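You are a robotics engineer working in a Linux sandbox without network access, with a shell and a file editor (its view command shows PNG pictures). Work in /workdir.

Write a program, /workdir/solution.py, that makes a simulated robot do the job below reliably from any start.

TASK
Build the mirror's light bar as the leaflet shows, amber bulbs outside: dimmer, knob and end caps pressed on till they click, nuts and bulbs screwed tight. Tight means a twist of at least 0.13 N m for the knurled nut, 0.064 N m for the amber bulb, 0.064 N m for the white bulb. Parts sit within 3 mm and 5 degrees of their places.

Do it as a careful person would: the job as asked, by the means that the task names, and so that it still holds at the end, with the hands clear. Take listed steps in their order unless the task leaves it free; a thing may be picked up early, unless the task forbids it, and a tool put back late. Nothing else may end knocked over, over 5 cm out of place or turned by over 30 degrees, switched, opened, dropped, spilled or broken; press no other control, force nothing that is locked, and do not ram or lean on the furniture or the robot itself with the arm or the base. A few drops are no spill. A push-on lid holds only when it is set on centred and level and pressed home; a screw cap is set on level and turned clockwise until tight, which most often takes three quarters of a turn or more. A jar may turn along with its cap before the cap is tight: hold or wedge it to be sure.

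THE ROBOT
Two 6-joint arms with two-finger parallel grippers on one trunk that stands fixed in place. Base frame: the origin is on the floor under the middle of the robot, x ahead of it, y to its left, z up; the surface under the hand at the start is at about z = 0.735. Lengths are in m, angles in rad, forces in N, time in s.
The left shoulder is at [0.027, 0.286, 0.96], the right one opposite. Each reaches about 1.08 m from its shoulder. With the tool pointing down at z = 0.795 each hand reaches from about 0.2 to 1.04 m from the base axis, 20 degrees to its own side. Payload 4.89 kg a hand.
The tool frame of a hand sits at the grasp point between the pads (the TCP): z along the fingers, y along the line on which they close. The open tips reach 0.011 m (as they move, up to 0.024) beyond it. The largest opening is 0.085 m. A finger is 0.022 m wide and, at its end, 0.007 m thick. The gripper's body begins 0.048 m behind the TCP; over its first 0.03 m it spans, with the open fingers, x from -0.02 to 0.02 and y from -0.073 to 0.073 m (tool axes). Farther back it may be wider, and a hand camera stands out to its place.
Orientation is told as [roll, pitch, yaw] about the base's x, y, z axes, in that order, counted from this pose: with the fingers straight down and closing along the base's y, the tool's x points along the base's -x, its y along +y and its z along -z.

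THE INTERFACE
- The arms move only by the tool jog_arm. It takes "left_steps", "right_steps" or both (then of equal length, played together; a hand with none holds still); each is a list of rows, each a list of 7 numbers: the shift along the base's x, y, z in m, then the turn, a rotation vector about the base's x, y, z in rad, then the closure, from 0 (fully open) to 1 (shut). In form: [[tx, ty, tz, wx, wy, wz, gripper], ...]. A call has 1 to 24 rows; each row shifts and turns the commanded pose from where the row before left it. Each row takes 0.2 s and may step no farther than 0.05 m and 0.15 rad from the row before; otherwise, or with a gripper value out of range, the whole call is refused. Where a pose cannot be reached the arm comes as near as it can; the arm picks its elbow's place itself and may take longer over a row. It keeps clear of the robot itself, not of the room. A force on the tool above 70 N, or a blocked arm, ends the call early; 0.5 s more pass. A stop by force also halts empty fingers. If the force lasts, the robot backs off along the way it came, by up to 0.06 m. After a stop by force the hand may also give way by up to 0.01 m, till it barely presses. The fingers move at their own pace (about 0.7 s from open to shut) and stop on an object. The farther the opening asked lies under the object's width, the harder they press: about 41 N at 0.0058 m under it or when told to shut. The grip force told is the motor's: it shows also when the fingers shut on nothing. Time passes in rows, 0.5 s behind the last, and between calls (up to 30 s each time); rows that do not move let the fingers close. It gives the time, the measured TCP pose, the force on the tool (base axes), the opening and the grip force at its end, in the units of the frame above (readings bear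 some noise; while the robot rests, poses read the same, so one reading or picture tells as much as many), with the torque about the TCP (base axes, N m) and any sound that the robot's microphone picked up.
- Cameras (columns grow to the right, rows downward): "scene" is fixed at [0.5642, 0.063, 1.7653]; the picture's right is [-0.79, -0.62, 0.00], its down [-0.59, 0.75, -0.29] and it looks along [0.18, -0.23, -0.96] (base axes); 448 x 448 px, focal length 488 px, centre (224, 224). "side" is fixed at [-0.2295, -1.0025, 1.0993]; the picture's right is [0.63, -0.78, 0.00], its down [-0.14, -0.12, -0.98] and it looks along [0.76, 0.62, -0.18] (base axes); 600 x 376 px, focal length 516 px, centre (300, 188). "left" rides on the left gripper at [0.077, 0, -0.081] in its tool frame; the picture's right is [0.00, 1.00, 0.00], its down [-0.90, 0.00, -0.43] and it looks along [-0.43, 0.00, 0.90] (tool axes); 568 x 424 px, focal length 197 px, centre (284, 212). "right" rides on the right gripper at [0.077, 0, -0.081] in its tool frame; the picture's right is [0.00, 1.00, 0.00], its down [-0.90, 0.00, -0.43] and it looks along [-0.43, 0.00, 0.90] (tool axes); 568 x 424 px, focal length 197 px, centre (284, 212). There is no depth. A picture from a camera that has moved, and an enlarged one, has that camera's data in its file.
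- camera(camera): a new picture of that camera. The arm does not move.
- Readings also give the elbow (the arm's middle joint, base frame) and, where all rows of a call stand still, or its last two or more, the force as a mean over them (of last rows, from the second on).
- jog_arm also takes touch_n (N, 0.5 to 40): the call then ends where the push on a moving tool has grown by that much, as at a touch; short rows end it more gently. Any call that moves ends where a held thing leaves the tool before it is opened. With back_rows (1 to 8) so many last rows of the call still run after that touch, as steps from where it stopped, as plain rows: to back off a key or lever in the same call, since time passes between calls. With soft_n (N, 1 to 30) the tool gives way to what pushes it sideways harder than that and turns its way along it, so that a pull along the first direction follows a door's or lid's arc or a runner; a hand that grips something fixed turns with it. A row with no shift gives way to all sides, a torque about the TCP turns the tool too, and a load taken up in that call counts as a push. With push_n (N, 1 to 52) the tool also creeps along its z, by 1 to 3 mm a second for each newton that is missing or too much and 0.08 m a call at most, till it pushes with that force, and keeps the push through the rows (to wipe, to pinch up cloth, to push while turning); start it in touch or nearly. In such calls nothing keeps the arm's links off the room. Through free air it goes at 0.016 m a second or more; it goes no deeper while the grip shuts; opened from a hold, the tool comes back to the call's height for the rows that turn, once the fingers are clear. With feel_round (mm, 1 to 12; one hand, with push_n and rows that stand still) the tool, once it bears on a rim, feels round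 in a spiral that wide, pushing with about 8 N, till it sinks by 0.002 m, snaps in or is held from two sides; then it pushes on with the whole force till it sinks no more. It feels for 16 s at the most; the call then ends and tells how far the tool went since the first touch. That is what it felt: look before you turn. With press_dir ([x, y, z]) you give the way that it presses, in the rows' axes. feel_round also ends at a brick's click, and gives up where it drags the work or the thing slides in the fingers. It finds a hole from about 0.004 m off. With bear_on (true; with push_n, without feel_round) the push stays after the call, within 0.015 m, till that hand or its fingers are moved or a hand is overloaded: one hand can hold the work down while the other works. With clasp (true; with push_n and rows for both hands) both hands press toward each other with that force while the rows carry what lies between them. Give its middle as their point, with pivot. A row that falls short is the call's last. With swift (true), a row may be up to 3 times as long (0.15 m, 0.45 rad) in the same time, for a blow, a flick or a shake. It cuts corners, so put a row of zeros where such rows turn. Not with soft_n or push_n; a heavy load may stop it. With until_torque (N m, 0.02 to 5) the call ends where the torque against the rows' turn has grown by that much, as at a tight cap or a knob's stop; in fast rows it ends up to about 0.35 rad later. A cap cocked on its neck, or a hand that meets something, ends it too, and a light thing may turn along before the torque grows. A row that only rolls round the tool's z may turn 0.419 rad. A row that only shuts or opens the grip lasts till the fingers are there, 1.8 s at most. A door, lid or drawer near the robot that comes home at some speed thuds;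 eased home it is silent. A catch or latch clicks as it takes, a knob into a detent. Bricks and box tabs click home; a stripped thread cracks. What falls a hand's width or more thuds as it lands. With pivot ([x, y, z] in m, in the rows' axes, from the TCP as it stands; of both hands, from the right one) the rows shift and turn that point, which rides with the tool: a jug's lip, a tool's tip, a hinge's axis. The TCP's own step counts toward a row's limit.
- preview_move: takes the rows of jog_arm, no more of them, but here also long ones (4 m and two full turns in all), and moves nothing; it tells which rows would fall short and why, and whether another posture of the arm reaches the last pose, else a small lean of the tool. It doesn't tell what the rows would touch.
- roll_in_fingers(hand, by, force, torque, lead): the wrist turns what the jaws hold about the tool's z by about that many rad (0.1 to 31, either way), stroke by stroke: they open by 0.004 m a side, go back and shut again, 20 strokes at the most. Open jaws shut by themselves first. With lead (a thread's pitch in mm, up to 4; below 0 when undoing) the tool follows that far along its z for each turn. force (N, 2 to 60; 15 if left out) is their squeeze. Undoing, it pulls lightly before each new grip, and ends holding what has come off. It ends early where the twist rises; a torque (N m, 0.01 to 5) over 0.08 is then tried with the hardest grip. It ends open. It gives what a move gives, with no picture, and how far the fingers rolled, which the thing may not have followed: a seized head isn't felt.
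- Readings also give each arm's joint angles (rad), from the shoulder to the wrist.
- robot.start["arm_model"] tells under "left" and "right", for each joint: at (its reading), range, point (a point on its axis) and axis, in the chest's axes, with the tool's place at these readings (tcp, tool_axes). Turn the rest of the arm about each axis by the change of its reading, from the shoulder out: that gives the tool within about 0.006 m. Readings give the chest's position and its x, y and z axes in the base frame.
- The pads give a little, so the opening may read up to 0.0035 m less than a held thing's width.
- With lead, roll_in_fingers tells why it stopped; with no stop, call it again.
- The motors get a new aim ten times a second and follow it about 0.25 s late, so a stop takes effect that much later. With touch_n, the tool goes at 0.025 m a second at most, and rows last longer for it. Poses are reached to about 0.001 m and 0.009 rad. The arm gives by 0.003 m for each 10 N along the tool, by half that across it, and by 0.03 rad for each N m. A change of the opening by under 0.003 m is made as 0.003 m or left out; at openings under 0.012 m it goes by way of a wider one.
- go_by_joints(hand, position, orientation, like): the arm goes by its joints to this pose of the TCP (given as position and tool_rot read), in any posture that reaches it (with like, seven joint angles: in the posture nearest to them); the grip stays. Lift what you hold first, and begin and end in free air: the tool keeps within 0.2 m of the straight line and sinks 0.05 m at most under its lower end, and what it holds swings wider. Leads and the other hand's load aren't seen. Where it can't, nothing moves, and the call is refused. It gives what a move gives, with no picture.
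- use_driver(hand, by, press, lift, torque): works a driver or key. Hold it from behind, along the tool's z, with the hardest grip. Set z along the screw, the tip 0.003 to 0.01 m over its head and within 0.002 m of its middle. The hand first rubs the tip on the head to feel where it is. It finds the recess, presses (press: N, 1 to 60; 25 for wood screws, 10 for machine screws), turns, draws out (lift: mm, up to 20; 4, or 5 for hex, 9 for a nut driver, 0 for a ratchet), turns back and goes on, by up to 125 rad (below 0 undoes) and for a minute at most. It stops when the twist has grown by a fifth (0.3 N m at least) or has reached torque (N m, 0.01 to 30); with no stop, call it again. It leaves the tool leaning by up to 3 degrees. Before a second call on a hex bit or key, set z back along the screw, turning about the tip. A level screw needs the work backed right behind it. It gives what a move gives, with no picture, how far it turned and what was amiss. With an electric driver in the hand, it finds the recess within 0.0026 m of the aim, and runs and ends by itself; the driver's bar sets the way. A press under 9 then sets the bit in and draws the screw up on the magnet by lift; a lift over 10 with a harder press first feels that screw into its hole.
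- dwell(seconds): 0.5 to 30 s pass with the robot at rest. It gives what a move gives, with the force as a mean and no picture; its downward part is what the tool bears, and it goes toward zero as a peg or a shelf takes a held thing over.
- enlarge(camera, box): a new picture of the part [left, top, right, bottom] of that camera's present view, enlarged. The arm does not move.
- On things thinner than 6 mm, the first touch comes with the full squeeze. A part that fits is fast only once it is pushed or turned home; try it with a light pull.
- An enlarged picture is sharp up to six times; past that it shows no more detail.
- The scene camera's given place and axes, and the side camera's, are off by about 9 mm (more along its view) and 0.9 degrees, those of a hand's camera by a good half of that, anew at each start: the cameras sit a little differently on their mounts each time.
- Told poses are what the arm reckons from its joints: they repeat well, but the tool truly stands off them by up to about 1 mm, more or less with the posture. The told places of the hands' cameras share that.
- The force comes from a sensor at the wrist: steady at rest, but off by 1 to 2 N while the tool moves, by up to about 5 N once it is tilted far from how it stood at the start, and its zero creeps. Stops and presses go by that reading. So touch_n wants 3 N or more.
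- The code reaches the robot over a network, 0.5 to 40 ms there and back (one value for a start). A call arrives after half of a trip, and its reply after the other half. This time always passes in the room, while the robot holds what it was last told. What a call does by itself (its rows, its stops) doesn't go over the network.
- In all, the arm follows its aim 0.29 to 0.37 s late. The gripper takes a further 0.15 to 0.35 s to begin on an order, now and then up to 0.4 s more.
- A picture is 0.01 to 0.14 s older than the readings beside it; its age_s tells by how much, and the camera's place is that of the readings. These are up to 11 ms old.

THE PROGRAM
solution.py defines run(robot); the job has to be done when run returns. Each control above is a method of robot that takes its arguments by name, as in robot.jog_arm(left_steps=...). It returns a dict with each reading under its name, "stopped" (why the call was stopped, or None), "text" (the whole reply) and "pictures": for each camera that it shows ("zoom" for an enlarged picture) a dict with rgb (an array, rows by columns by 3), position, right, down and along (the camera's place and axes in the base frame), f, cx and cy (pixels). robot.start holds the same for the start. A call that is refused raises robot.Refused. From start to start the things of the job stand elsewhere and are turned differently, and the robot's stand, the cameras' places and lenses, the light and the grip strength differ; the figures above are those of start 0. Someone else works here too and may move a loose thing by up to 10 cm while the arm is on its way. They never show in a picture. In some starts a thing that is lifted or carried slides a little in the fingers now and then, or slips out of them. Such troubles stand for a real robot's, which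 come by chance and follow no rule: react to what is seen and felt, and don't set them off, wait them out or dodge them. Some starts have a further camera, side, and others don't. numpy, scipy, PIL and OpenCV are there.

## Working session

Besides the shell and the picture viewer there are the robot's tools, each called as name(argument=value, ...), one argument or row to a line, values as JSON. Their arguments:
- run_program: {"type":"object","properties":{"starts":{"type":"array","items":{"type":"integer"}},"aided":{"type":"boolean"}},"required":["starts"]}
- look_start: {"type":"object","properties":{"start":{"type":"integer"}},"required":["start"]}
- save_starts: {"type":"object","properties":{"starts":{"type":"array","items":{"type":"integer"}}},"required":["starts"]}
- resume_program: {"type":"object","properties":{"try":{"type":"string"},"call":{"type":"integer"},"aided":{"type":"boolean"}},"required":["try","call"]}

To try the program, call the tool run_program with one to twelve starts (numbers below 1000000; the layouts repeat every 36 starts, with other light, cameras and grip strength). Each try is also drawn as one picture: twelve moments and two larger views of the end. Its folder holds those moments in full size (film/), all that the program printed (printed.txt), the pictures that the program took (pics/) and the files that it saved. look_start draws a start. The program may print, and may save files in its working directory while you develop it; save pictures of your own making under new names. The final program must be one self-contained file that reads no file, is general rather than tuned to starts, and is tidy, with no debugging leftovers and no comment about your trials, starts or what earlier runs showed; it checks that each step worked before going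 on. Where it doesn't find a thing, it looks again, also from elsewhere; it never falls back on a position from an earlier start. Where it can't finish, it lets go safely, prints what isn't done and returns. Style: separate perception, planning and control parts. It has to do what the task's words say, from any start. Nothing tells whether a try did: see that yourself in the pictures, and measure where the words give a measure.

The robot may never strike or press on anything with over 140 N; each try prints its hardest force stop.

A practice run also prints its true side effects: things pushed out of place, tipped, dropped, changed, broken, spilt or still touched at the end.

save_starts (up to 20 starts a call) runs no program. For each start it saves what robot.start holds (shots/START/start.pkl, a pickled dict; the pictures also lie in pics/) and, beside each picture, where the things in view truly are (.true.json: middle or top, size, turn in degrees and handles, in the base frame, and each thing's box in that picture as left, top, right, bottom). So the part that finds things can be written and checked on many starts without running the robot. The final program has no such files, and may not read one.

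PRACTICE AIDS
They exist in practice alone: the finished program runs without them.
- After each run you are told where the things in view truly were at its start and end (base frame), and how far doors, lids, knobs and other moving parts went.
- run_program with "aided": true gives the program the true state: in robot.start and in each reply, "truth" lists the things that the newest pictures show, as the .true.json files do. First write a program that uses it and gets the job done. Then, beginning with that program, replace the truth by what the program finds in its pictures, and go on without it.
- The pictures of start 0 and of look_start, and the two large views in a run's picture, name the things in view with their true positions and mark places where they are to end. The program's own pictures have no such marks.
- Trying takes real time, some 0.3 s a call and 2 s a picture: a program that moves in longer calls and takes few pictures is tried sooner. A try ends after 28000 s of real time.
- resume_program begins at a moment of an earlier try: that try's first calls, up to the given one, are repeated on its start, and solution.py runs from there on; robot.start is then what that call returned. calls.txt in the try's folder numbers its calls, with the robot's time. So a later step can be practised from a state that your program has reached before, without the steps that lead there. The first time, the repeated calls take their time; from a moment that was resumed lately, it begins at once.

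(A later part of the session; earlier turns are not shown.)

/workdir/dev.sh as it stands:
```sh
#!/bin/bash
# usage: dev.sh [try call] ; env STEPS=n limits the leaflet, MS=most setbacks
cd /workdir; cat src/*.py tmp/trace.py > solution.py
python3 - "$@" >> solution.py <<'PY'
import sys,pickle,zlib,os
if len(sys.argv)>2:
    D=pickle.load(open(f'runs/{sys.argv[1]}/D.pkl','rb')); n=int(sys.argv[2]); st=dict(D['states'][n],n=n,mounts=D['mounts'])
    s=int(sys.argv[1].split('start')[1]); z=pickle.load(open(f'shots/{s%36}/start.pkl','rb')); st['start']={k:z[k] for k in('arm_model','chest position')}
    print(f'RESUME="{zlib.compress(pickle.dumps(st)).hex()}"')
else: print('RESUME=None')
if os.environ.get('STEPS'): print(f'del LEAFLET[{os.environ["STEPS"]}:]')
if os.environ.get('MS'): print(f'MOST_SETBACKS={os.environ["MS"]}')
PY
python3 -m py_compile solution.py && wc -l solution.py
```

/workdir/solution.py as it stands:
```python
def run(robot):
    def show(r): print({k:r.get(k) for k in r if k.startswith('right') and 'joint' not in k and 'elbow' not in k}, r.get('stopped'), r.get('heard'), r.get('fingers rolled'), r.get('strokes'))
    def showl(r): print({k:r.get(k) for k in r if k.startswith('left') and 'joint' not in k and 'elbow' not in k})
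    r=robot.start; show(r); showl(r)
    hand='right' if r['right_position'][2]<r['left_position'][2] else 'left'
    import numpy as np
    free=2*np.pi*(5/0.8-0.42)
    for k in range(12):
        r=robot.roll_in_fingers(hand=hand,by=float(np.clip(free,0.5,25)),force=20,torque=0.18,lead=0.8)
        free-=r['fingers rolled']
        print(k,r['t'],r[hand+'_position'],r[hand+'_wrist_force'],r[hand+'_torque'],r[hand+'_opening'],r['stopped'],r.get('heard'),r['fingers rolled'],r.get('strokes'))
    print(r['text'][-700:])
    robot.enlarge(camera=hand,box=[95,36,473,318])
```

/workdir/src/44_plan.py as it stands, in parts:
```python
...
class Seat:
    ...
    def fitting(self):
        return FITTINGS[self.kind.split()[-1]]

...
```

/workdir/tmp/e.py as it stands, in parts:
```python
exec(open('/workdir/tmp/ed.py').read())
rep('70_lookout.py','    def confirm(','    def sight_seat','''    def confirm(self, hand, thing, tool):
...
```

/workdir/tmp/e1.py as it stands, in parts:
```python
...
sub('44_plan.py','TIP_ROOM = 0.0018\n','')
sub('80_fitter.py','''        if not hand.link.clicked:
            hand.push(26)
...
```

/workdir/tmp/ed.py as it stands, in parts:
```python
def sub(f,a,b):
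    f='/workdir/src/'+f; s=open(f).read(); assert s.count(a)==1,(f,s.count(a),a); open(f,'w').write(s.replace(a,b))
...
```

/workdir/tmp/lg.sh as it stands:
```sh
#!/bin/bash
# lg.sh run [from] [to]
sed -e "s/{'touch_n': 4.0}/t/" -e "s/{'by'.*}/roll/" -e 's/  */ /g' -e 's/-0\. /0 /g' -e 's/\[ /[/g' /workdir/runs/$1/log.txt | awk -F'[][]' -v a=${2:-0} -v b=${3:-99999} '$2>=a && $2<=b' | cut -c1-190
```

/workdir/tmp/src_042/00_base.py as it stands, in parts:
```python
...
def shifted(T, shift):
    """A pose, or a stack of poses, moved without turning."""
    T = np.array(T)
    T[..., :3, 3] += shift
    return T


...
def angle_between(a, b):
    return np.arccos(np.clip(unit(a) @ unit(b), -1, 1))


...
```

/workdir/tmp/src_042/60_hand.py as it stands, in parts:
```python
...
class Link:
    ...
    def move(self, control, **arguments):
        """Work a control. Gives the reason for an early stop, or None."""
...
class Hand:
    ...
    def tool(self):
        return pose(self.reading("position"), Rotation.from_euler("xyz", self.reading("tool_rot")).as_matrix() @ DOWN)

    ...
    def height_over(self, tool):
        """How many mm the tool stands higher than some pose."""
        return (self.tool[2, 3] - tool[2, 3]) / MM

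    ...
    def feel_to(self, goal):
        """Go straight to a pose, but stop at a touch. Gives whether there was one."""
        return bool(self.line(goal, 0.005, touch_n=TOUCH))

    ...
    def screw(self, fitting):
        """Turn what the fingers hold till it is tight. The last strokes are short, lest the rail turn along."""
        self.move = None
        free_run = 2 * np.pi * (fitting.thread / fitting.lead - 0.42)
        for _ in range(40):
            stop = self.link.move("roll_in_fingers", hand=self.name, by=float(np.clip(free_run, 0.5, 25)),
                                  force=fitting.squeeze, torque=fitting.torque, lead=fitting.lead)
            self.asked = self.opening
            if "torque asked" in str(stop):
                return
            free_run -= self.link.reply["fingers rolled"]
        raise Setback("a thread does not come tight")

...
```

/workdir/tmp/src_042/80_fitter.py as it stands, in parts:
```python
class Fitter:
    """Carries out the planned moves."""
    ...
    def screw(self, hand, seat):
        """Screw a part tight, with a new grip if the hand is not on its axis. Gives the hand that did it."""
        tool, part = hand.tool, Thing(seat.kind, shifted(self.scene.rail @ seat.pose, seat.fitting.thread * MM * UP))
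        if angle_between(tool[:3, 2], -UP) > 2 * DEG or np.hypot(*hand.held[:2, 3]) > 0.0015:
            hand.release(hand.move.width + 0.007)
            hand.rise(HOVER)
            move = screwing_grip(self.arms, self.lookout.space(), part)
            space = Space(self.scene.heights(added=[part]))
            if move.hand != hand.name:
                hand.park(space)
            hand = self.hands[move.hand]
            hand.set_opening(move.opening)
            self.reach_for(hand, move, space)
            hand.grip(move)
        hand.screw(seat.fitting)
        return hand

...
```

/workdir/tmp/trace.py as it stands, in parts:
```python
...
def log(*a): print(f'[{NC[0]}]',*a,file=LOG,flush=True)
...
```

resume_program(
  try="047_start99",
  call=154,
)

```text
start 99: the program ran to its end; ended at 551 s after 13 calls; force stops 0; side effects: cover nut is still touched; picture: runs/048_start99/film.png
truly, at the start (base frame, m): lamp rail middle [0.735, -0.11, 0.77], turned -93.0 degrees; steel cover middle [0.828, -0.107, 0.748], turned -88.0 degrees; brass rosette middle [0.631, 0.012, 0.74], turned -128.0 degrees; lamp sleeve middle [0.515, -0.167, 0.746], turned 114.0 degrees; brass rosette middle [0.509, -0.29, 0.74], turned -105.0 degrees; lamp sleeve middle [0.648, -0.381, 0.746], turned 132.0 degrees; brass rosette middle [0.556, 0.073, 0.74], turned -85.0 degrees; lamp sleeve middle [0.547, -0.493, 0.746], turned -167.0 degrees; brass rosette middle [0.615, -0.241, 0.74], turned 112.0 degrees; lamp sleeve middle [1.034, -0.409, 0.746], turned 24.0 degrees; dimmer module middle [0.571, -0.369, 0.75], turned -42.0 degrees; knurled nut middle [0.651, -0.301, 0.743], turned 147.0 degrees; end cap middle [0.903, 0.005, 0.743], turned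 -170.0 degrees; knurled nut middle [0.703, -0.395, 0.743], turned 36.0 degrees; end cap middle [0.826, -0.378, 0.743], turned 170.0 degrees; dimmer knob middle [0.9, -0.406, 0.743], turned -159.0 degrees
truly, at the end (base frame, m): lamp rail middle [0.734, -0.11, 0.77], turned -93.0 degrees; steel cover middle [0.734, -0.11, 0.763], turned -93.0 degrees; brass rosette middle [0.631, 0.012, 0.74], turned -128.0 degrees; lamp sleeve middle [0.515, -0.167, 0.746], turned 114.0 degrees; brass rosette middle [0.509, -0.29, 0.74], turned -105.0 degrees; lamp sleeve middle [0.648, -0.381, 0.746], turned 132.0 degrees; brass rosette middle [0.556, 0.073, 0.74], turned -85.0 degrees; lamp sleeve middle [0.547, -0.493, 0.746], turned -167.0 degrees; brass rosette middle [0.615, -0.241, 0.74], turned 112.0 degrees; lamp sleeve middle [1.034, -0.409, 0.746], turned 24.0 degrees; dimmer module middle [0.735, -0.11, 0.77], turned 87.0 degrees; knurled nut middle [0.651, -0.301, 0.743], turned 147.0 degrees; end cap middle [0.903, 0.005, 0.743], turned -170.0 degrees; knurled nut middle [0.729, -0.205, 0.784], turned -96.0 degrees; end cap middle [0.826, -0.378, 0.743], turned 170.0 degrees; dimmer knob middle [0.9, -0.406, 0.743], turned -159.0 degrees
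{'right_position': [0.7307, -0.204, 0.8114], 'right_tool_rot': [0.002, 0.004, 0.719], 'right_wrist_force': [-0.2, 0.6, -0.3], 'right_torque': [-0.08, -0.01, 0.01], 'right_opening': 0.0187, 'right_grasp_force': 20.9} stopped in row 4 (right hand): the force on the tool changed by as much as was asked; the commanded pose now lies on the row's line, as far along as the tool got None None None
{'left_position': [0.4199, 0.5702, 1.0802], 'left_tool_rot': [-0.003, -0.002, -0.002], 'left_wrist_force': [0.6, 0.0, -0.9], 'left_torque': [0.02, 0.1, 0.0], 'left_opening': 0.0853, 'left_grasp_force': 0.0}
0 389.1 [0.7292, -0.2049, 0.8109] [-0.4, 0.2, 0.5] [-0.03, -0.07, 0.01] 0.0289 None None 19.024 7
1 451.3 [0.7297, -0.2049, 0.8104] [-0.1, -0.2, 0.1] [0.0, -0.03, 0.02] 0.0279 None None 15.708 6
2 473.2 [0.7298, -0.205, 0.8104] [-0.1, -0.2, 0.5] [-0.01, -0.03, 0.02] 0.0275 None None 1.902 2
3 485.7 [0.7298, -0.205, 0.8104] [-0.3, 0.5, 0.2] [-0.09, -0.05, 0.02] 0.0289 None None 0.506 1
4 491.6 [0.7298, -0.205, 0.8103] [-0.1, -0.1, 0.5] [-0.01, -0.01, 0.02] 0.0279 None None 0.506 1
5 504.4 [0.7296, -0.2053, 0.8102] [-0.6, 0.2, 0.3] [-0.06, -0.1, 0.02] 0.0279 None None 0.506 1
6 510.3 [0.7294, -0.2052, 0.8102] [-0.4, 0.3, 0.2] [-0.06, -0.07, 0.02] 0.0279 None None 0.506 1
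7 523.7 [0.7291, -0.2054, 0.8104] [-0.3, 0.3, 0.3] [-0.06, -0.05, 0.02] 0.0275 None None 0.506 1
8 529.7 [0.7291, -0.2052, 0.8104] [-0.3, 0.0, 0.6] [-0.03, -0.06, 0.02] 0.0289 None None 0.506 1
9 542.1 [0.7289, -0.2053, 0.8105] [0.0, 0.0, 0.1] [-0.03, -0.01, 0.02] 0.0289 None None 0.506 1
10 548.1 [0.7288, -0.2053, 0.8105] [0.2, 0.0, 0.1] [-0.02, 0.03, 0.01] 0.0289 None None 0.506 1
11 550.6 [0.7285, -0.206, 0.8163] [-0.3, -0.1, 0.4] [-0.05, -0.05, 0.0] 0.0 the grip shut on nothing None 0.0 0
.22, -0.2]
left_torque: [0.04, 0.09, -0.01]
left_opening: 0.0853
left_grasp_force: 0.0
left_joint angles: [-0.747, -0.293, 0.0, 1.977, 1.682, 1.567, -0.75]
left_elbow: [-0.0251, 0.3309, 1.3671]
right_position: [0.7285, -0.206, 0.8163]
right_tool_rot: [-0.009, 0.005, -2.429]
right_wrist_force: [-0.3, -0.1, 0.4]
right_mean force: [-0.14, 0.75, 5.05]
right_torque: [-0.05, -0.05, 0.0]
right_opening: 0.0
right_grasp_force: 21.9
right_joint angles: [0.115, 0.691, 0.0, 1.504, 2.194, 1.562, 2.543]
right_elbow: [0.328, -0.3819, 1.288]
chest position: [0.0001, -0.0002, 0.96]
chest axes: [[1.0, 0.0, 0.0], [0.0, 1.0, 0.0], [0.0, 0.0, 1.0]]
fingers rolled: 0.0
strokes: 0
stopped: the grip shut on nothing
```

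```bash
cd /workdir && ./dev.sh >/dev/null; n=$(grep -m1 "MOVE.* nut " runs/046_start93/log.txt | sed 's/\[\([0-9]*\)\].*/\1/'); tmp/lg.sh 046_start93 $n $((n+22)) | cut -c1-150; python3 - <<'E'
import glob,re,numpy as np
rows=[]
for d in sorted(glob.glob('/workdir/runs/04[2-6]_start*')):
    kind=None; first=None; n=0; hz=None
    for l in open(d+'/log.txt'):
        m=re.search(r'MOVE \d+s (\w+( bulb)?)',l)
        if m: kind=m[1]; first=None; n=0; zs=[]; hz=[]
        m=re.search(r'held \w+( bulb)? fit \[\s*(\S+)\s+(\S+)\s+(\S+)',l)
        if m: hz.append(float(m[4]))
        if "'by'" in l:
            z=float(re.search(r' z (\S+)',l)[1]); zs.append(z); n+=1
            if 'torque asked' in l: rows.append((kind,zs[0],zs[-1],n,d[-12:],list(hz)))
for k in ('nut','amber bulb','white bulb'):
    r=[x for x in rows if x[0]==k]; a=np.array([x[1:4] for x in r]); print(k,len(r),np.percentile(a,[0,10,50,90,100],axis=0).T.round(1).tolist())
    print(sorted(r,key=lambda x:-x[2])[:4])
E
```

```text
[94] rail True [-0.4 0.1 0.3] -0.04 sup 0.86 n 71 [0.23 0.34]
[94] seated? [0.9 0.1 0. 0 0.5 0. ] 0.85
[94] MOVE 333s nut right at [0.698, -0.196] tilt 0,0 cost 0.0 -> the nut at -95 mm
[97] part nut [0.9 0 0 0 0 -1.1] merit 0.75 sup 1.00
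[99] r t z 27.9 F [-0.7 -0.1 0.1] op 0.0336 
[99] feel err [-0.2 0 0.2 0.1 0 -0.2]
[99] grip err [-0.2 0 0.2 0.1 0 -0.2]
[100] opening -0.6 force 21.6
[103] held nut fit [-0.3 0.1 0.2 0 -0.2 0 ] sup 1.00 n 34 spread [0.7 0.2 0.9 0.6 1.7 0.6]
[103] rail True [0.2 -0.4 0.2] 0.07 sup 0.82 n 53 [0.4 0.27]
[105] held nut fit [-0.2 0.1 0.1 0. -0.2 0 ] sup 1.00 n 34 spread [0.7 0.2 0.8 0.6 1.7 0.6]
[107] r t z 73.4 F [-0.1 -0.5 0.5] op 0.0179 TOUCH stopped in row 5 (right hand)=the force on the tool changed by as much as was asked; the commanded 
[107] feel err [0.4 0.7 2.3 -0.1 0.1 -0.2]
[107] inserted True [0.3 0.7 4.3 -0.1 0.1 -0.2]
[108] r roll z 72.0 F [-0.1 -0.7 0. ] op 0.0275 fingers rolled=17.104 strokes=6
[109] r roll z 70.0 F [-0.3 -0.5 0.3] op 0.0275 fingers rolled=15.708 strokes=6
[110] r roll z 70.2 F [0. 0.3 0.3] op 0.0275 fingers rolled=3.822 strokes=3
[111] r roll z 70.2 F [-0.3 0. 0.3] op 0.0275 fingers rolled=0.506 strokes=1
[112] r roll z 70.2 F [-0.2 -0.4 0.2] op 0.0275 fingers rolled=0.506 strokes=1
[113] r roll z 70.2 F [-0.4 -0.3 0.3] op 0.028 the twist at the wrist rose to the torque asked for fingers rolled=0.122 strokes=2
[116] rail True [-0.2 0.2 0.2] -0.1 sup 0.83 n 52 [0.47 0.29]
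[116] seated? [-0.1 -0.1 -0.1 -0.1 0 0 ] 1.00
[116] MOVE 454s nut right at [0.732, -0.152] tilt 0,0 cost 0.2 -> the nut at +95 mm
nut 60 [[69.5, 70.2, 71.5, 72.6, 75.5], [67.9, 68.6, 69.8, 71.6, 75.3], [5.0, 6.0, 6.0, 7.0, 12.0]]
[('nut', 75.2, 75.3, 12, '/042_start71', [-0.3, -0.2]), ('nut', 75.5, 73.7, 9, '/046_start96', [-0.5, -0.1]), ('nut', 72.8, 72.3, 6, '/042_start63', [0.1, -0.5]), ('nut', 73.8, 71.8, 6, '/044_start41', [-0.1, 0.4])]
amber bulb 60 [[119.7, 120.4, 121.5, 122.5, 123.5], [120.2, 121.2, 122.4, 123.9, 124.8], [6.0, 6.0, 6.0, 6.1, 8.0]]
[('amber bulb', 123.5, 124.8, 6, '/046_start94', [-0.3, -0.3]), ('amber bulb', 123.5, 124.7, 6, '/042_start63', [-0.3, -0.1]), ('amber bulb', 123.0, 124.5, 6, '/042_start67', [0.0, -0.2]), ('amber bulb', 122.5, 124.3, 7, '/043_start38', [0.1, -0.1])]
white bulb 59 [[119.0, 120.6, 121.6, 123.3, 125.8], [119.7, 121.4, 122.5, 124.5, 127.1], [6.0, 6.0, 6.0, 6.0, 7.0]]
[('white bulb', 125.8, 127.1, 6, '043_start103', [-1.0, -0.2]), ('white bulb', 125.4, 126.7, 6, '/045_start90', [-0.7, 0.3, -0.3]), ('white bulb', 123.9, 125.0, 6, '043_start125', [-2.2, 0.3, -0.6]), ('white bulb', 123.0, 124.7, 6, '/046_start97', [0.5, -0.0])]
```

```bash
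cd /workdir && python3 - <<'E'
import glob,re,numpy as np
rows=[]
for d in sorted(glob.glob('/workdir/runs/04[2-6]_start*')):
    kind=None
    for l in open(d+'/log.txt'):
        m=re.search(r'MOVE \d+s (\w+( bulb)?).* tilt (\d+),(\d+)',l)
        if m: kind=m[1]; tilt=int(m[4]); g=None
        m=re.search(r' z (\S+)',l)
        if m and 'eased' not in l: z=float(m[1])
        if 'grip err' in l and g is None: g=z
        m=re.search(r'inserted True \[\s*(\S+)\s+(\S+)\s+(\S+)',l)
        if m and kind=='nut': rows.append((round(z-46-g,1),float(m[3]),d[-12:]))
print(sorted(rows)[-8:],sorted(rows)[:3],len(rows))
E
python3 - <<'E'
exec(open('/workdir/tmp/ed.py').read())
sub('80_fitter.py','''        """Screw a part tight, with a new grip if the hand is not on its axis. Gives the hand that did it."""''',
'''        """Screw a part tight, with a new grip if the hold is off its axis or shallow. Gives the hand that did it."""''')
sub('80_fitter.py','''        if angle_between(tool[:3, 2], -UP) > 2 * DEG or np.hypot(*hand.held[:2, 3]) > 0.0015:
''','''        off_axis = angle_between(tool[:3, 2], -UP) > 2 * DEG or np.hypot(*hand.held[:2, 3]) > 0.0015
        if off_axis or hand.height_over(part.pose @ hand.move.grasp) > 1.3:
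''')
sub('60_hand.py','''                return
            free_run -=''','''                return
            if "shut on nothing" in str(stop):
                break
            free_run -=''')
E
STEPS=3 ./dev.sh
```

```text
[(-0.1, 4.8, '/042_start66'), (-0.1, 4.8, '/043_start38'), (-0.1, 4.8, '/045_start86'), (-0.1, 5.0, '/043_start36'), (0.0, 4.6, '/044_start42'), (0.1, 5.0, '/043_start38'), (2.6, 7.8, '/042_start71'), (2.7, 7.6, '/046_start96')] [(-1.5, 3.3, '/046_start98'), (-0.8, 3.8, '/042_start63'), (-0.8, 4.3, '/044_start40')] 60
2496 solution.py
```

run_program(
  starts=[99,96,71],
)

```text
start 99: the program ran to its end; ended at 649 s after 148 calls; force stops 0; side effects: none; picture: runs/049_start99/film.png
truly, at the start (base frame, m): lamp rail middle [0.735, -0.11, 0.77], turned -93.0 degrees; steel cover middle [0.828, -0.107, 0.748], turned -88.0 degrees; brass rosette middle [0.631, 0.012, 0.74], turned -128.0 degrees; lamp sleeve middle [0.515, -0.167, 0.746], turned 114.0 degrees; brass rosette middle [0.509, -0.29, 0.74], turned -105.0 degrees; lamp sleeve middle [0.648, -0.381, 0.746], turned 132.0 degrees; brass rosette middle [0.556, 0.073, 0.74], turned -85.0 degrees; lamp sleeve middle [0.547, -0.493, 0.746], turned -167.0 degrees; brass rosette middle [0.615, -0.241, 0.74], turned 112.0 degrees; lamp sleeve middle [1.034, -0.409, 0.746], turned 24.0 degrees; dimmer module middle [0.571, -0.369, 0.75], turned -42.0 degrees; knurled nut middle [0.651, -0.301, 0.743], turned 147.0 degrees; end cap middle [0.903, 0.005, 0.743], turned -170.0 degrees; knurled nut middle [0.703, -0.395, 0.743], turned 36.0 degrees; end cap middle [0.826, -0.378, 0.743], turned 170.0 degrees; dimmer knob middle [0.9, -0.406, 0.743],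 turned -159.0 degrees
truly, at the end (base frame, m): lamp rail middle [0.735, -0.107, 0.77], turned -93.0 degrees; steel cover middle [0.735, -0.108, 0.763], turned -93.0 degrees; brass rosette middle [0.631, 0.012, 0.74], turned -128.0 degrees; lamp sleeve middle [0.515, -0.167, 0.746], turned 114.0 degrees; brass rosette middle [0.509, -0.29, 0.74], turned -105.0 degrees; lamp sleeve middle [0.648, -0.381, 0.746], turned 132.0 degrees; brass rosette middle [0.556, 0.073, 0.74], turned -85.0 degrees; lamp sleeve middle [0.547, -0.493, 0.746], turned -167.0 degrees; brass rosette middle [0.615, -0.241, 0.74], turned 112.0 degrees; lamp sleeve middle [1.034, -0.409, 0.746], turned 24.0 degrees; dimmer module middle [0.736, -0.107, 0.77], turned 87.0 degrees; knurled nut middle [0.74, -0.012, 0.784], turned -144.0 degrees; end cap middle [0.903, 0.005, 0.743], turned -170.0 degrees; knurled nut middle [0.731, -0.202, 0.784], turned 156.0 degrees; end cap middle [0.826, -0.378, 0.743], turned 170.0 degrees; dimmer knob middle [0.9, -0.406, 0.743], turned -159.0 degrees
The light bar is built.

start 96: the program ran to its end; ended at 650 s after 154 calls; force stops 0; side effects: none; picture: runs/049_start96/film.png
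truly, at the start (base frame, m): lamp rail middle [0.729, -0.126, 0.77], turned -83.0 degrees; steel cover middle [0.878, -0.165, 0.748], turned 97.0 degrees; brass rosette middle [0.601, 0.053, 0.74], turned -31.0 degrees; lamp sleeve middle [0.558, -0.426, 0.746], turned -95.0 degrees; brass rosette middle [0.533, -0.055, 0.74], turned -30.0 degrees; lamp sleeve middle [0.708, -0.418, 0.746], turned 10.0 degrees; brass rosette middle [0.612, -0.035, 0.74], turned 2.0 degrees; lamp sleeve middle [0.883, -0.397, 0.746], turned -56.0 degrees; brass rosette middle [0.62, -0.127, 0.74], turned 48.0 degrees; lamp sleeve middle [0.736, -0.493, 0.746], turned -175.0 degrees; dimmer module middle [0.551, -0.542, 0.75], turned 88.0 degrees; knurled nut middle [0.628, -0.408, 0.743], turned -21.0 degrees; end cap middle [0.894, 0.062, 0.743], turned 84.0 degrees; knurled nut middle [0.588, -0.211, 0.743], turned 73.0 degrees; end cap middle [0.545, -0.268, 0.743], turned -174.0 degrees; dimmer knob middle [0.676, -0.475, 0.743], turned 113.0 degrees
truly, at the end (base frame, m): lamp rail middle [0.731, -0.127, 0.77], turned -83.0 degrees; steel cover middle [0.731, -0.126, 0.763], turned 97.0 degrees; brass rosette middle [0.601, 0.053, 0.74], turned -31.0 degrees; lamp sleeve middle [0.558, -0.426, 0.746], turned -95.0 degrees; brass rosette middle [0.533, -0.055, 0.74], turned -30.0 degrees; lamp sleeve middle [0.708, -0.418, 0.746], turned 10.0 degrees; brass rosette middle [0.612, -0.035, 0.74], turned 2.0 degrees; lamp sleeve middle [0.883, -0.397, 0.746], turned -56.0 degrees; brass rosette middle [0.62, -0.127, 0.74], turned 48.0 degrees; lamp sleeve middle [0.736, -0.493, 0.746], turned -175.0 degrees; dimmer module middle [0.731, -0.127, 0.77], turned 98.0 degrees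; knurled nut middle [0.743, -0.221, 0.784], turned -103.0 degrees; end cap middle [0.894, 0.062, 0.743], turned 84.0 degrees; knurled nut middle [0.719, -0.033, 0.784], turned -30.0 degrees; end cap middle [0.545, -0.268, 0.743], turned -174.0 degrees; dimmer knob middle [0.676, -0.475, 0.743], turned 113.0 degrees
The light bar is built.

start 71: the program ran to its end; ended at 628 s after 143 calls; force stops 0; side effects: none; picture: runs/049_start71/film.png
truly, at the start (base frame, m): lamp rail middle [0.743, -0.162, 0.77], turned -80.0 degrees; steel cover middle [0.917, -0.214, 0.748], turned -96.0 degrees; brass rosette middle [0.599, 0.015, 0.74], turned -60.0 degrees; lamp sleeve middle [0.64, -0.267, 0.746], turned 93.0 degrees; brass rosette middle [0.627, -0.09, 0.74], turned -33.0 degrees; lamp sleeve middle [0.79, -0.447, 0.746], turned -52.0 degrees; brass rosette middle [0.631, -0.167, 0.74], turned -88.0 degrees; lamp sleeve middle [0.849, -0.543, 0.746], turned -179.0 degrees; brass rosette middle [0.594, -0.443, 0.74], turned -95.0 degrees; lamp sleeve middle [0.948, -0.484, 0.746], turned 168.0 degrees; dimmer module middle [0.666, -0.44, 0.75], turned 159.0 degrees; knurled nut middle [0.599, -0.538, 0.743], turned 40.0 degrees; end cap middle [0.889, 0.012, 0.749], turned -116.0 degrees; knurled nut middle [0.572, -0.349, 0.743], turned 100.0 degrees; end cap middle [0.853, -0.456, 0.743], turned 4.0 degrees; dimmer knob middle [0.678, -0.551, 0.743], turned -34.0 degrees
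truly, at the end (base frame, m): lamp rail middle [0.743, -0.161, 0.77], turned -80.0 degrees; steel cover middle [0.743, -0.161, 0.763], turned -80.0 degrees; brass rosette middle [0.599, 0.015, 0.74], turned -60.0 degrees; lamp sleeve middle [0.64, -0.267, 0.746], turned 93.0 degrees; brass rosette middle [0.627, -0.09, 0.74], turned -33.0 degrees; lamp sleeve middle [0.79, -0.447, 0.746], turned -52.0 degrees; brass rosette middle [0.631, -0.167, 0.74], turned -88.0 degrees; lamp sleeve middle [0.849, -0.543, 0.746], turned -179.0 degrees; brass rosette middle [0.594, -0.443, 0.74], turned -95.0 degrees; lamp sleeve middle [0.948, -0.484, 0.746], turned 168.0 degrees; dimmer module middle [0.743, -0.161, 0.77], turned -80.0 degrees; knurled nut middle [0.759, -0.255, 0.784], turned 120.0 degrees; end cap middle [0.889, 0.012, 0.749], turned -116.0 degrees; knurled nut middle [0.726, -0.068, 0.784], turned -132.0 degrees; end cap middle [0.853, -0.456, 0.743], turned 4.0 degrees; dimmer knob middle [0.678, -0.551, 0.743], turned -34.0 degrees
The light bar is built.
```

```bash
cd /workdir && for s in 99 96 71; do echo "== $s"; tmp/lg.sh 049_start$s | awk '/MOVE.* nut /{p=1} p' | grep -E "MOVE|inserted|grip err|roll|SETB| t z" | cut -c1-75 | awk '{printf "%s | ",$0} END{print ""}' | sed 's/F \[[^]]*\]//g; s/fingers rolled//g'; done; tmp/lg.sh 042_start71 | awk '/MOVE.* nut /{p=1} p' | grep -B8 -A3 "inserted True.*7\.8" | cut -c1-130
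```

```text
== 99
[99] MOVE 139s nut right at [0.703, -0.395] tilt 0,0 cost 0.1 -> the nut at | [104] r t z 28.0  op 0.0326  | [104] grip err [0.1 -0.3 0.3 -0.2 -0.1 0.1] | [114] r t z 73.2  op 0.0187 TOUCH stopped in row 4 (right han | [114] inserted True [0.1 0.1 4.3 0.1 0.1 -0.1] | [115] r roll z 71.0  op 0.0289 =19.548 strok | [116] r roll z 70.9  op 0.0279 =15.708 stro | [117] r roll z 71.0  op 0.0279 =1.379 stroke | [118] r roll z 71.0  op 0.0289 =0.506 strokes= | [119] r roll z 71.2  op 0.0289 =0.506 strokes= | [120] r roll z 71.2  op 0.0279 the twist at the wrist rose  | [123] MOVE 244s nut right at [0.651, -0.301] tilt 0,0 cost 0.0 -> the nut a | [128] r t z 28.1  op 0.0326  | [128] grip err [0.2 -0.1 0.4 0 -0.2 -0.1] | [136] r t z 73.3  op 0.0177 TOUCH stopped in row 4 (right h | [136] inserted True [0.2 -0.4 4.2 -0.3 0 -0.1] | [137] r roll z 71.0  op 0.0279 =18.5 strokes=7 | [138] r roll z 69.7  op 0.0279 =15.708 strok | [139] r roll z 69.5  op 0.0279 =2.426 stroke | [140] r roll z 69.5  op 0.0279 =0.506 strokes | [141] r roll z 69.7  op 0.0279 =0.506 strokes | [142] r roll z 69.8  op 0.0279 the twist at the wrist rose  | 
== 96
[105] MOVE 150s nut right at [0.628, -0.408] tilt 0,0 cost 0.1 -> the nut a | [110] r t z 26.9  op 0.0336  | [110] grip err [-0.3 0.1 -0.8 -0.1 0.3 0.1] | [118] r t z 72.5  op 0.0187 TOUCH stopped in row 5 (right  | [118] inserted True [0.5 -0.3 4.6 -0.1 0.1 -0.1] | [119] r roll z 70.3  op 0.0288 =18.151 stroke | [120] r roll z 68.8  op 0.0276 =15.708 strokes= | [121] r roll z 68.2  op 0.0276 =2.775 strokes= | [122] r roll z 68.1  op 0.0276 =0.506 strokes | [123] r roll z 68.1  op 0.0276 =0.506 strokes= | [124] r roll z 68.3  op 0.0276 =0.506 strokes= | [125] r roll z 68.3  op 0.0276 the twist at the wrist rose t | [128] MOVE 256s nut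 right at [0.589, -0.211] tilt 0,0 cost 0.1 -> the nut a | [134] r t z 28.0  op 0.0329  | [134] grip err [-0.2 0.3 0.3 0.2 -0.1 0 ] | [142] r t z 73.3  op 0.0187 TOUCH stopped in row 4 (right ha | [142] inserted True [0. -0.6 4.3 -0.3 -0.3 0.3] | [143] r roll z 71.2  op 0.0293 =17.802 strokes | [144] r roll z 69.3  op 0.0276 =15.708 strokes | [145] r roll z 69.1  op 0.0276 =3.124 strokes= | [146] r roll z 69.1  op 0.0276 =0.506 strokes= | [147] r roll z 69.1  op 0.0288 =0.506 strokes=1 | [148] r roll z 69.3  op 0.0281 the twist at the wrist rose t | 
== 71
[95] MOVE 134s nut right at [0.572, -0.349] tilt 0,0 cost 0.0 -> the nut at | [101] r t z 27.9  op 0.0335  | [101] grip err [0.9 0.2 0.2 -0.3 0.1 0 ] | [109] r t z 73.3  op 0.0175 TOUCH stopped in row 4 (right h | [109] inserted True [0 -0.2 4.3 0.3 0.1 -0.1] | [110] r roll z 72.7  op 0.028 =19.548 stroke | [111] r roll z 71.7  op 0.028 =15.708 stroke | [112] r roll z 71.6  op 0.0275 =1.379 strok | [113] r roll z 71.6  op 0.0288 =0.506 strokes= | [114] r roll z 71.7  op 0.0288 =0.506 strokes= | [115] r roll z 71.7  op 0.028 the twist at the wrist rose t | [118] MOVE 239s nut right at [0.599, -0.536] tilt 0,0 cost 0.0 -> the nut a | [123] r t z 27.5  op 0.0328  | [123] grip err [0.2 -0.3 -0.2 0. 0. 0.2] | [131] r t z 72.8  op 0.0175 TOUCH stopped in row 4 (right  | [131] inserted True [0 0.5 4.3 -0.2 0.2 -0.1] | [132] r roll z 70.8  op 0.028 =19.548 strokes= | [133] r roll z 68.4  op 0.028 =15.708 strokes= | [134] r roll z 68.5  op 0.0275 =1.379 strokes=2 | [135] r roll z 68.5  op 0.0288 =0.506 strokes= | [136] r roll z 68.6  op 0.0288 =0.506 strokes= | [137] r roll z 68.7  op 0.028 the twist at the wrist rose to | 
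[124] feel err [0.9 -0.2 -0.7 -0.2 0 -0.1]
[124] grip err [0.9 -0.2 -0.7 -0.2 0 -0.1]
[125] opening -0.3 force 23.4
[128] held nut fit [0. -0.4 -0.3 0. 0 0 ] sup 0.70 n 32 spread [0.8 0.2 1. 0.6 1.7 0.6]
[128] rail True [-0.1 -0.2 -0.2] -0.15 sup 0.89 n 213 [0.13 0.16]
[130] held nut fit [0. -0.4 -0.2 0. 0 0 ] sup 0.78 n 36 spread [0.7 0.2 1. 0.6 1.7 0.6]
[132] r t z 75.6 F [-0.2 1. 0.1] op 0.0187 TOUCH stopped in row 5 (right hand)=the force on the tool changed by as much as was ask
[132] feel err [0.6 0.1 5.8 0. -0.3 -0.2]
[132] inserted True [0.7 0.1 7.8 0. -0.3 -0.2]
[133] r roll z 75.2 F [-0.3 0.8 0.2] op 0.0288 fingers rolled=18.151 strokes=7
[134] r roll z 74.8 F [-0.3 0.1 0.1] op 0.028 fingers rolled=15.708 strokes=6
[135] r roll z 74.9 F [-0.5 0.2 -0.4] op 0.028 fingers rolled=2.775 strokes=3
```

```bash
cd /workdir && STEPS=3 ./dev.sh 049_start71 95 && cat >> solution.py <<'E'
_lp=Fitter.lower_part
def _lp2(self,hand,fitting,seated):
    if fitting.lead:
        hand.feel_to(shifted(seated,7.5*MM*UP)); return True
    return _lp(self,hand,fitting,seated)
Fitter.lower_part=_lp2
E
```

```text
2496 solution.py
```

resume_program(
  try="049_start71",
  call=95,
)

```text
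start 71: the program ran to its end; ended at 664 s after 62 calls; force stops 0; side effects: none; picture: runs/050_start71/film.png
truly, at the start (base frame, m): lamp rail middle [0.743, -0.162, 0.77], turned -80.0 degrees; steel cover middle [0.917, -0.214, 0.748], turned -96.0 degrees; brass rosette middle [0.599, 0.015, 0.74], turned -60.0 degrees; lamp sleeve middle [0.64, -0.267, 0.746], turned 93.0 degrees; brass rosette middle [0.627, -0.09, 0.74], turned -33.0 degrees; lamp sleeve middle [0.79, -0.447, 0.746], turned -52.0 degrees; brass rosette middle [0.631, -0.167, 0.74], turned -88.0 degrees; lamp sleeve middle [0.849, -0.543, 0.746], turned -179.0 degrees; brass rosette middle [0.594, -0.443, 0.74], turned -95.0 degrees; lamp sleeve middle [0.948, -0.484, 0.746], turned 168.0 degrees; dimmer module middle [0.666, -0.44, 0.75], turned 159.0 degrees; knurled nut middle [0.599, -0.538, 0.743], turned 40.0 degrees; end cap middle [0.889, 0.012, 0.749], turned -116.0 degrees; knurled nut middle [0.572, -0.349, 0.743], turned 100.0 degrees; end cap middle [0.853, -0.456, 0.743], turned 4.0 degrees; dimmer knob middle [0.678, -0.551, 0.743], turned -34.0 degrees
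truly, at the end (base frame, m): lamp rail middle [0.741, -0.162, 0.77], turned -80.0 degrees; steel cover middle [0.742, -0.162, 0.763], turned -80.0 degrees; brass rosette middle [0.599, 0.015, 0.74], turned -60.0 degrees; lamp sleeve middle [0.64, -0.267, 0.746], turned 93.0 degrees; brass rosette middle [0.627, -0.09, 0.74], turned -33.0 degrees; lamp sleeve middle [0.79, -0.447, 0.746], turned -52.0 degrees; brass rosette middle [0.631, -0.167, 0.74], turned -88.0 degrees; lamp sleeve middle [0.849, -0.543, 0.746], turned -179.0 degrees; brass rosette middle [0.594, -0.443, 0.74], turned -95.0 degrees; lamp sleeve middle [0.948, -0.484, 0.746], turned 168.0 degrees; dimmer module middle [0.742, -0.162, 0.77], turned -80.0 degrees; knurled nut middle [0.758, -0.256, 0.784], turned 61.0 degrees; end cap middle [0.889, 0.012, 0.749], turned -116.0 degrees; knurled nut middle [0.724, -0.069, 0.784], turned -134.0 degrees; end cap middle [0.853, -0.456, 0.743], turned 4.0 degrees; dimmer knob middle [0.678, -0.551, 0.743], turned -34.0 degrees
The light bar is built.
```

```bash
cd /workdir && tmp/lg.sh 050_start71 | grep -E "MOVE|inserted|grip err|roll|SETB| t z|seated" | cut -c1-85 | awk '{printf "%s | ",$0} END{print ""}' | sed 's/F \[[^]]*\]//g; s/fingers rolled//g'; ./dev.sh; awk 'length>120' src/*.py | wc -l
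```

```text
[95] MOVE 63s nut right at [0.572, -0.349] tilt 0,0 cost 0.0 -> the nut at +95 mm | [101] r t z 27.5  op 0.0335  | [101] grip err [0.5 -0.2 -0.2 0.1 -0.1 0. ] | [110] r t z 76.6  op 0.0175  | [110] inserted True [0.3 0.2 8. 0.3 0. 0.4] | [115] r t z 74.1  op 0.0333  | [115] grip err [-0.3 -0.1 0.3 0.1 0.1 -0.1] | [117] r roll z 71.8  op 0.0288 =19.024 strokes=7 | [118] r roll z 69.9  op 0.0288 =15.708 strokes=6 | [119] r roll z 69.5  op 0.0275 =1.902 strokes=2 | [120] r roll z 69.6  op 0.0288 =0.506 strokes=1 | [121] r roll z 69.5  op 0.0288 =0.506 strokes=1 | [122] r roll z 69.1  op 0.0288 =0.506 strokes=1 | [123] r roll z 69.1  op 0.028 the twist at the wrist rose to the torq | [126] seated? [-0.1 0.2 -0.3 -0.1 0 0 ] 0.93 | [126] MOVE 175s nut right at [0.599, -0.536] tilt 0,0 cost 0.1 -> the nut at -95 mm | [131] r t z 28.0  op 0.0328  | [131] grip err [-0.3 0.3 0.3 0.3 0 0.1] | [139] r t z 75.8  op 0.0175  | [139] inserted True [-0.2 0.3 6.9 0.3 0.1 -0.1] | [144] r t z 73.8  op 0.0333  | [144] grip err [0.4 0. 0.3 -0.1 -0.1 0 ] | [146] r roll z 71.4  op 0.0288 =17.453 strokes=7 | [147] r roll z 70.6  op 0.028 =15.708 strokes=6 | [148] r roll z 70.7  op 0.028 =3.473 strokes=3 | [149] r roll z 70.6  op 0.028 =0.506 strokes=1 | [150] r roll z 70.6  op 0.028 =0.506 strokes=1 | [151] r roll z 70.6  op 0.028 the twist at the wrist rose to the torq | [154] seated? [0.1 0. -0.3 -0.1 -0.1 0. ] 1.00 | 
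2495 solution.py
0
```

```bash
cd /workdir && cat build.sh && ./build.sh && wc -l solution.py && awk 'length>120' solution.py | wc -l && python3 -c "import ast;ast.parse(open('solution.py').read())" && grep -n -i -E "truth|debug|trace|open\(|imwrite|\.save|pickle|start [0-9]|trial" solution.py | head -20
```

```text
#!/bin/bash
# usage: build.sh [main file]
cd /workdir; cat src/[0-8]*.py ${1:-src/90_main.py} > solution.py; python3 -m py_compile solution.py && wc -l solution.py
2403 solution.py
2403 solution.py
0
```

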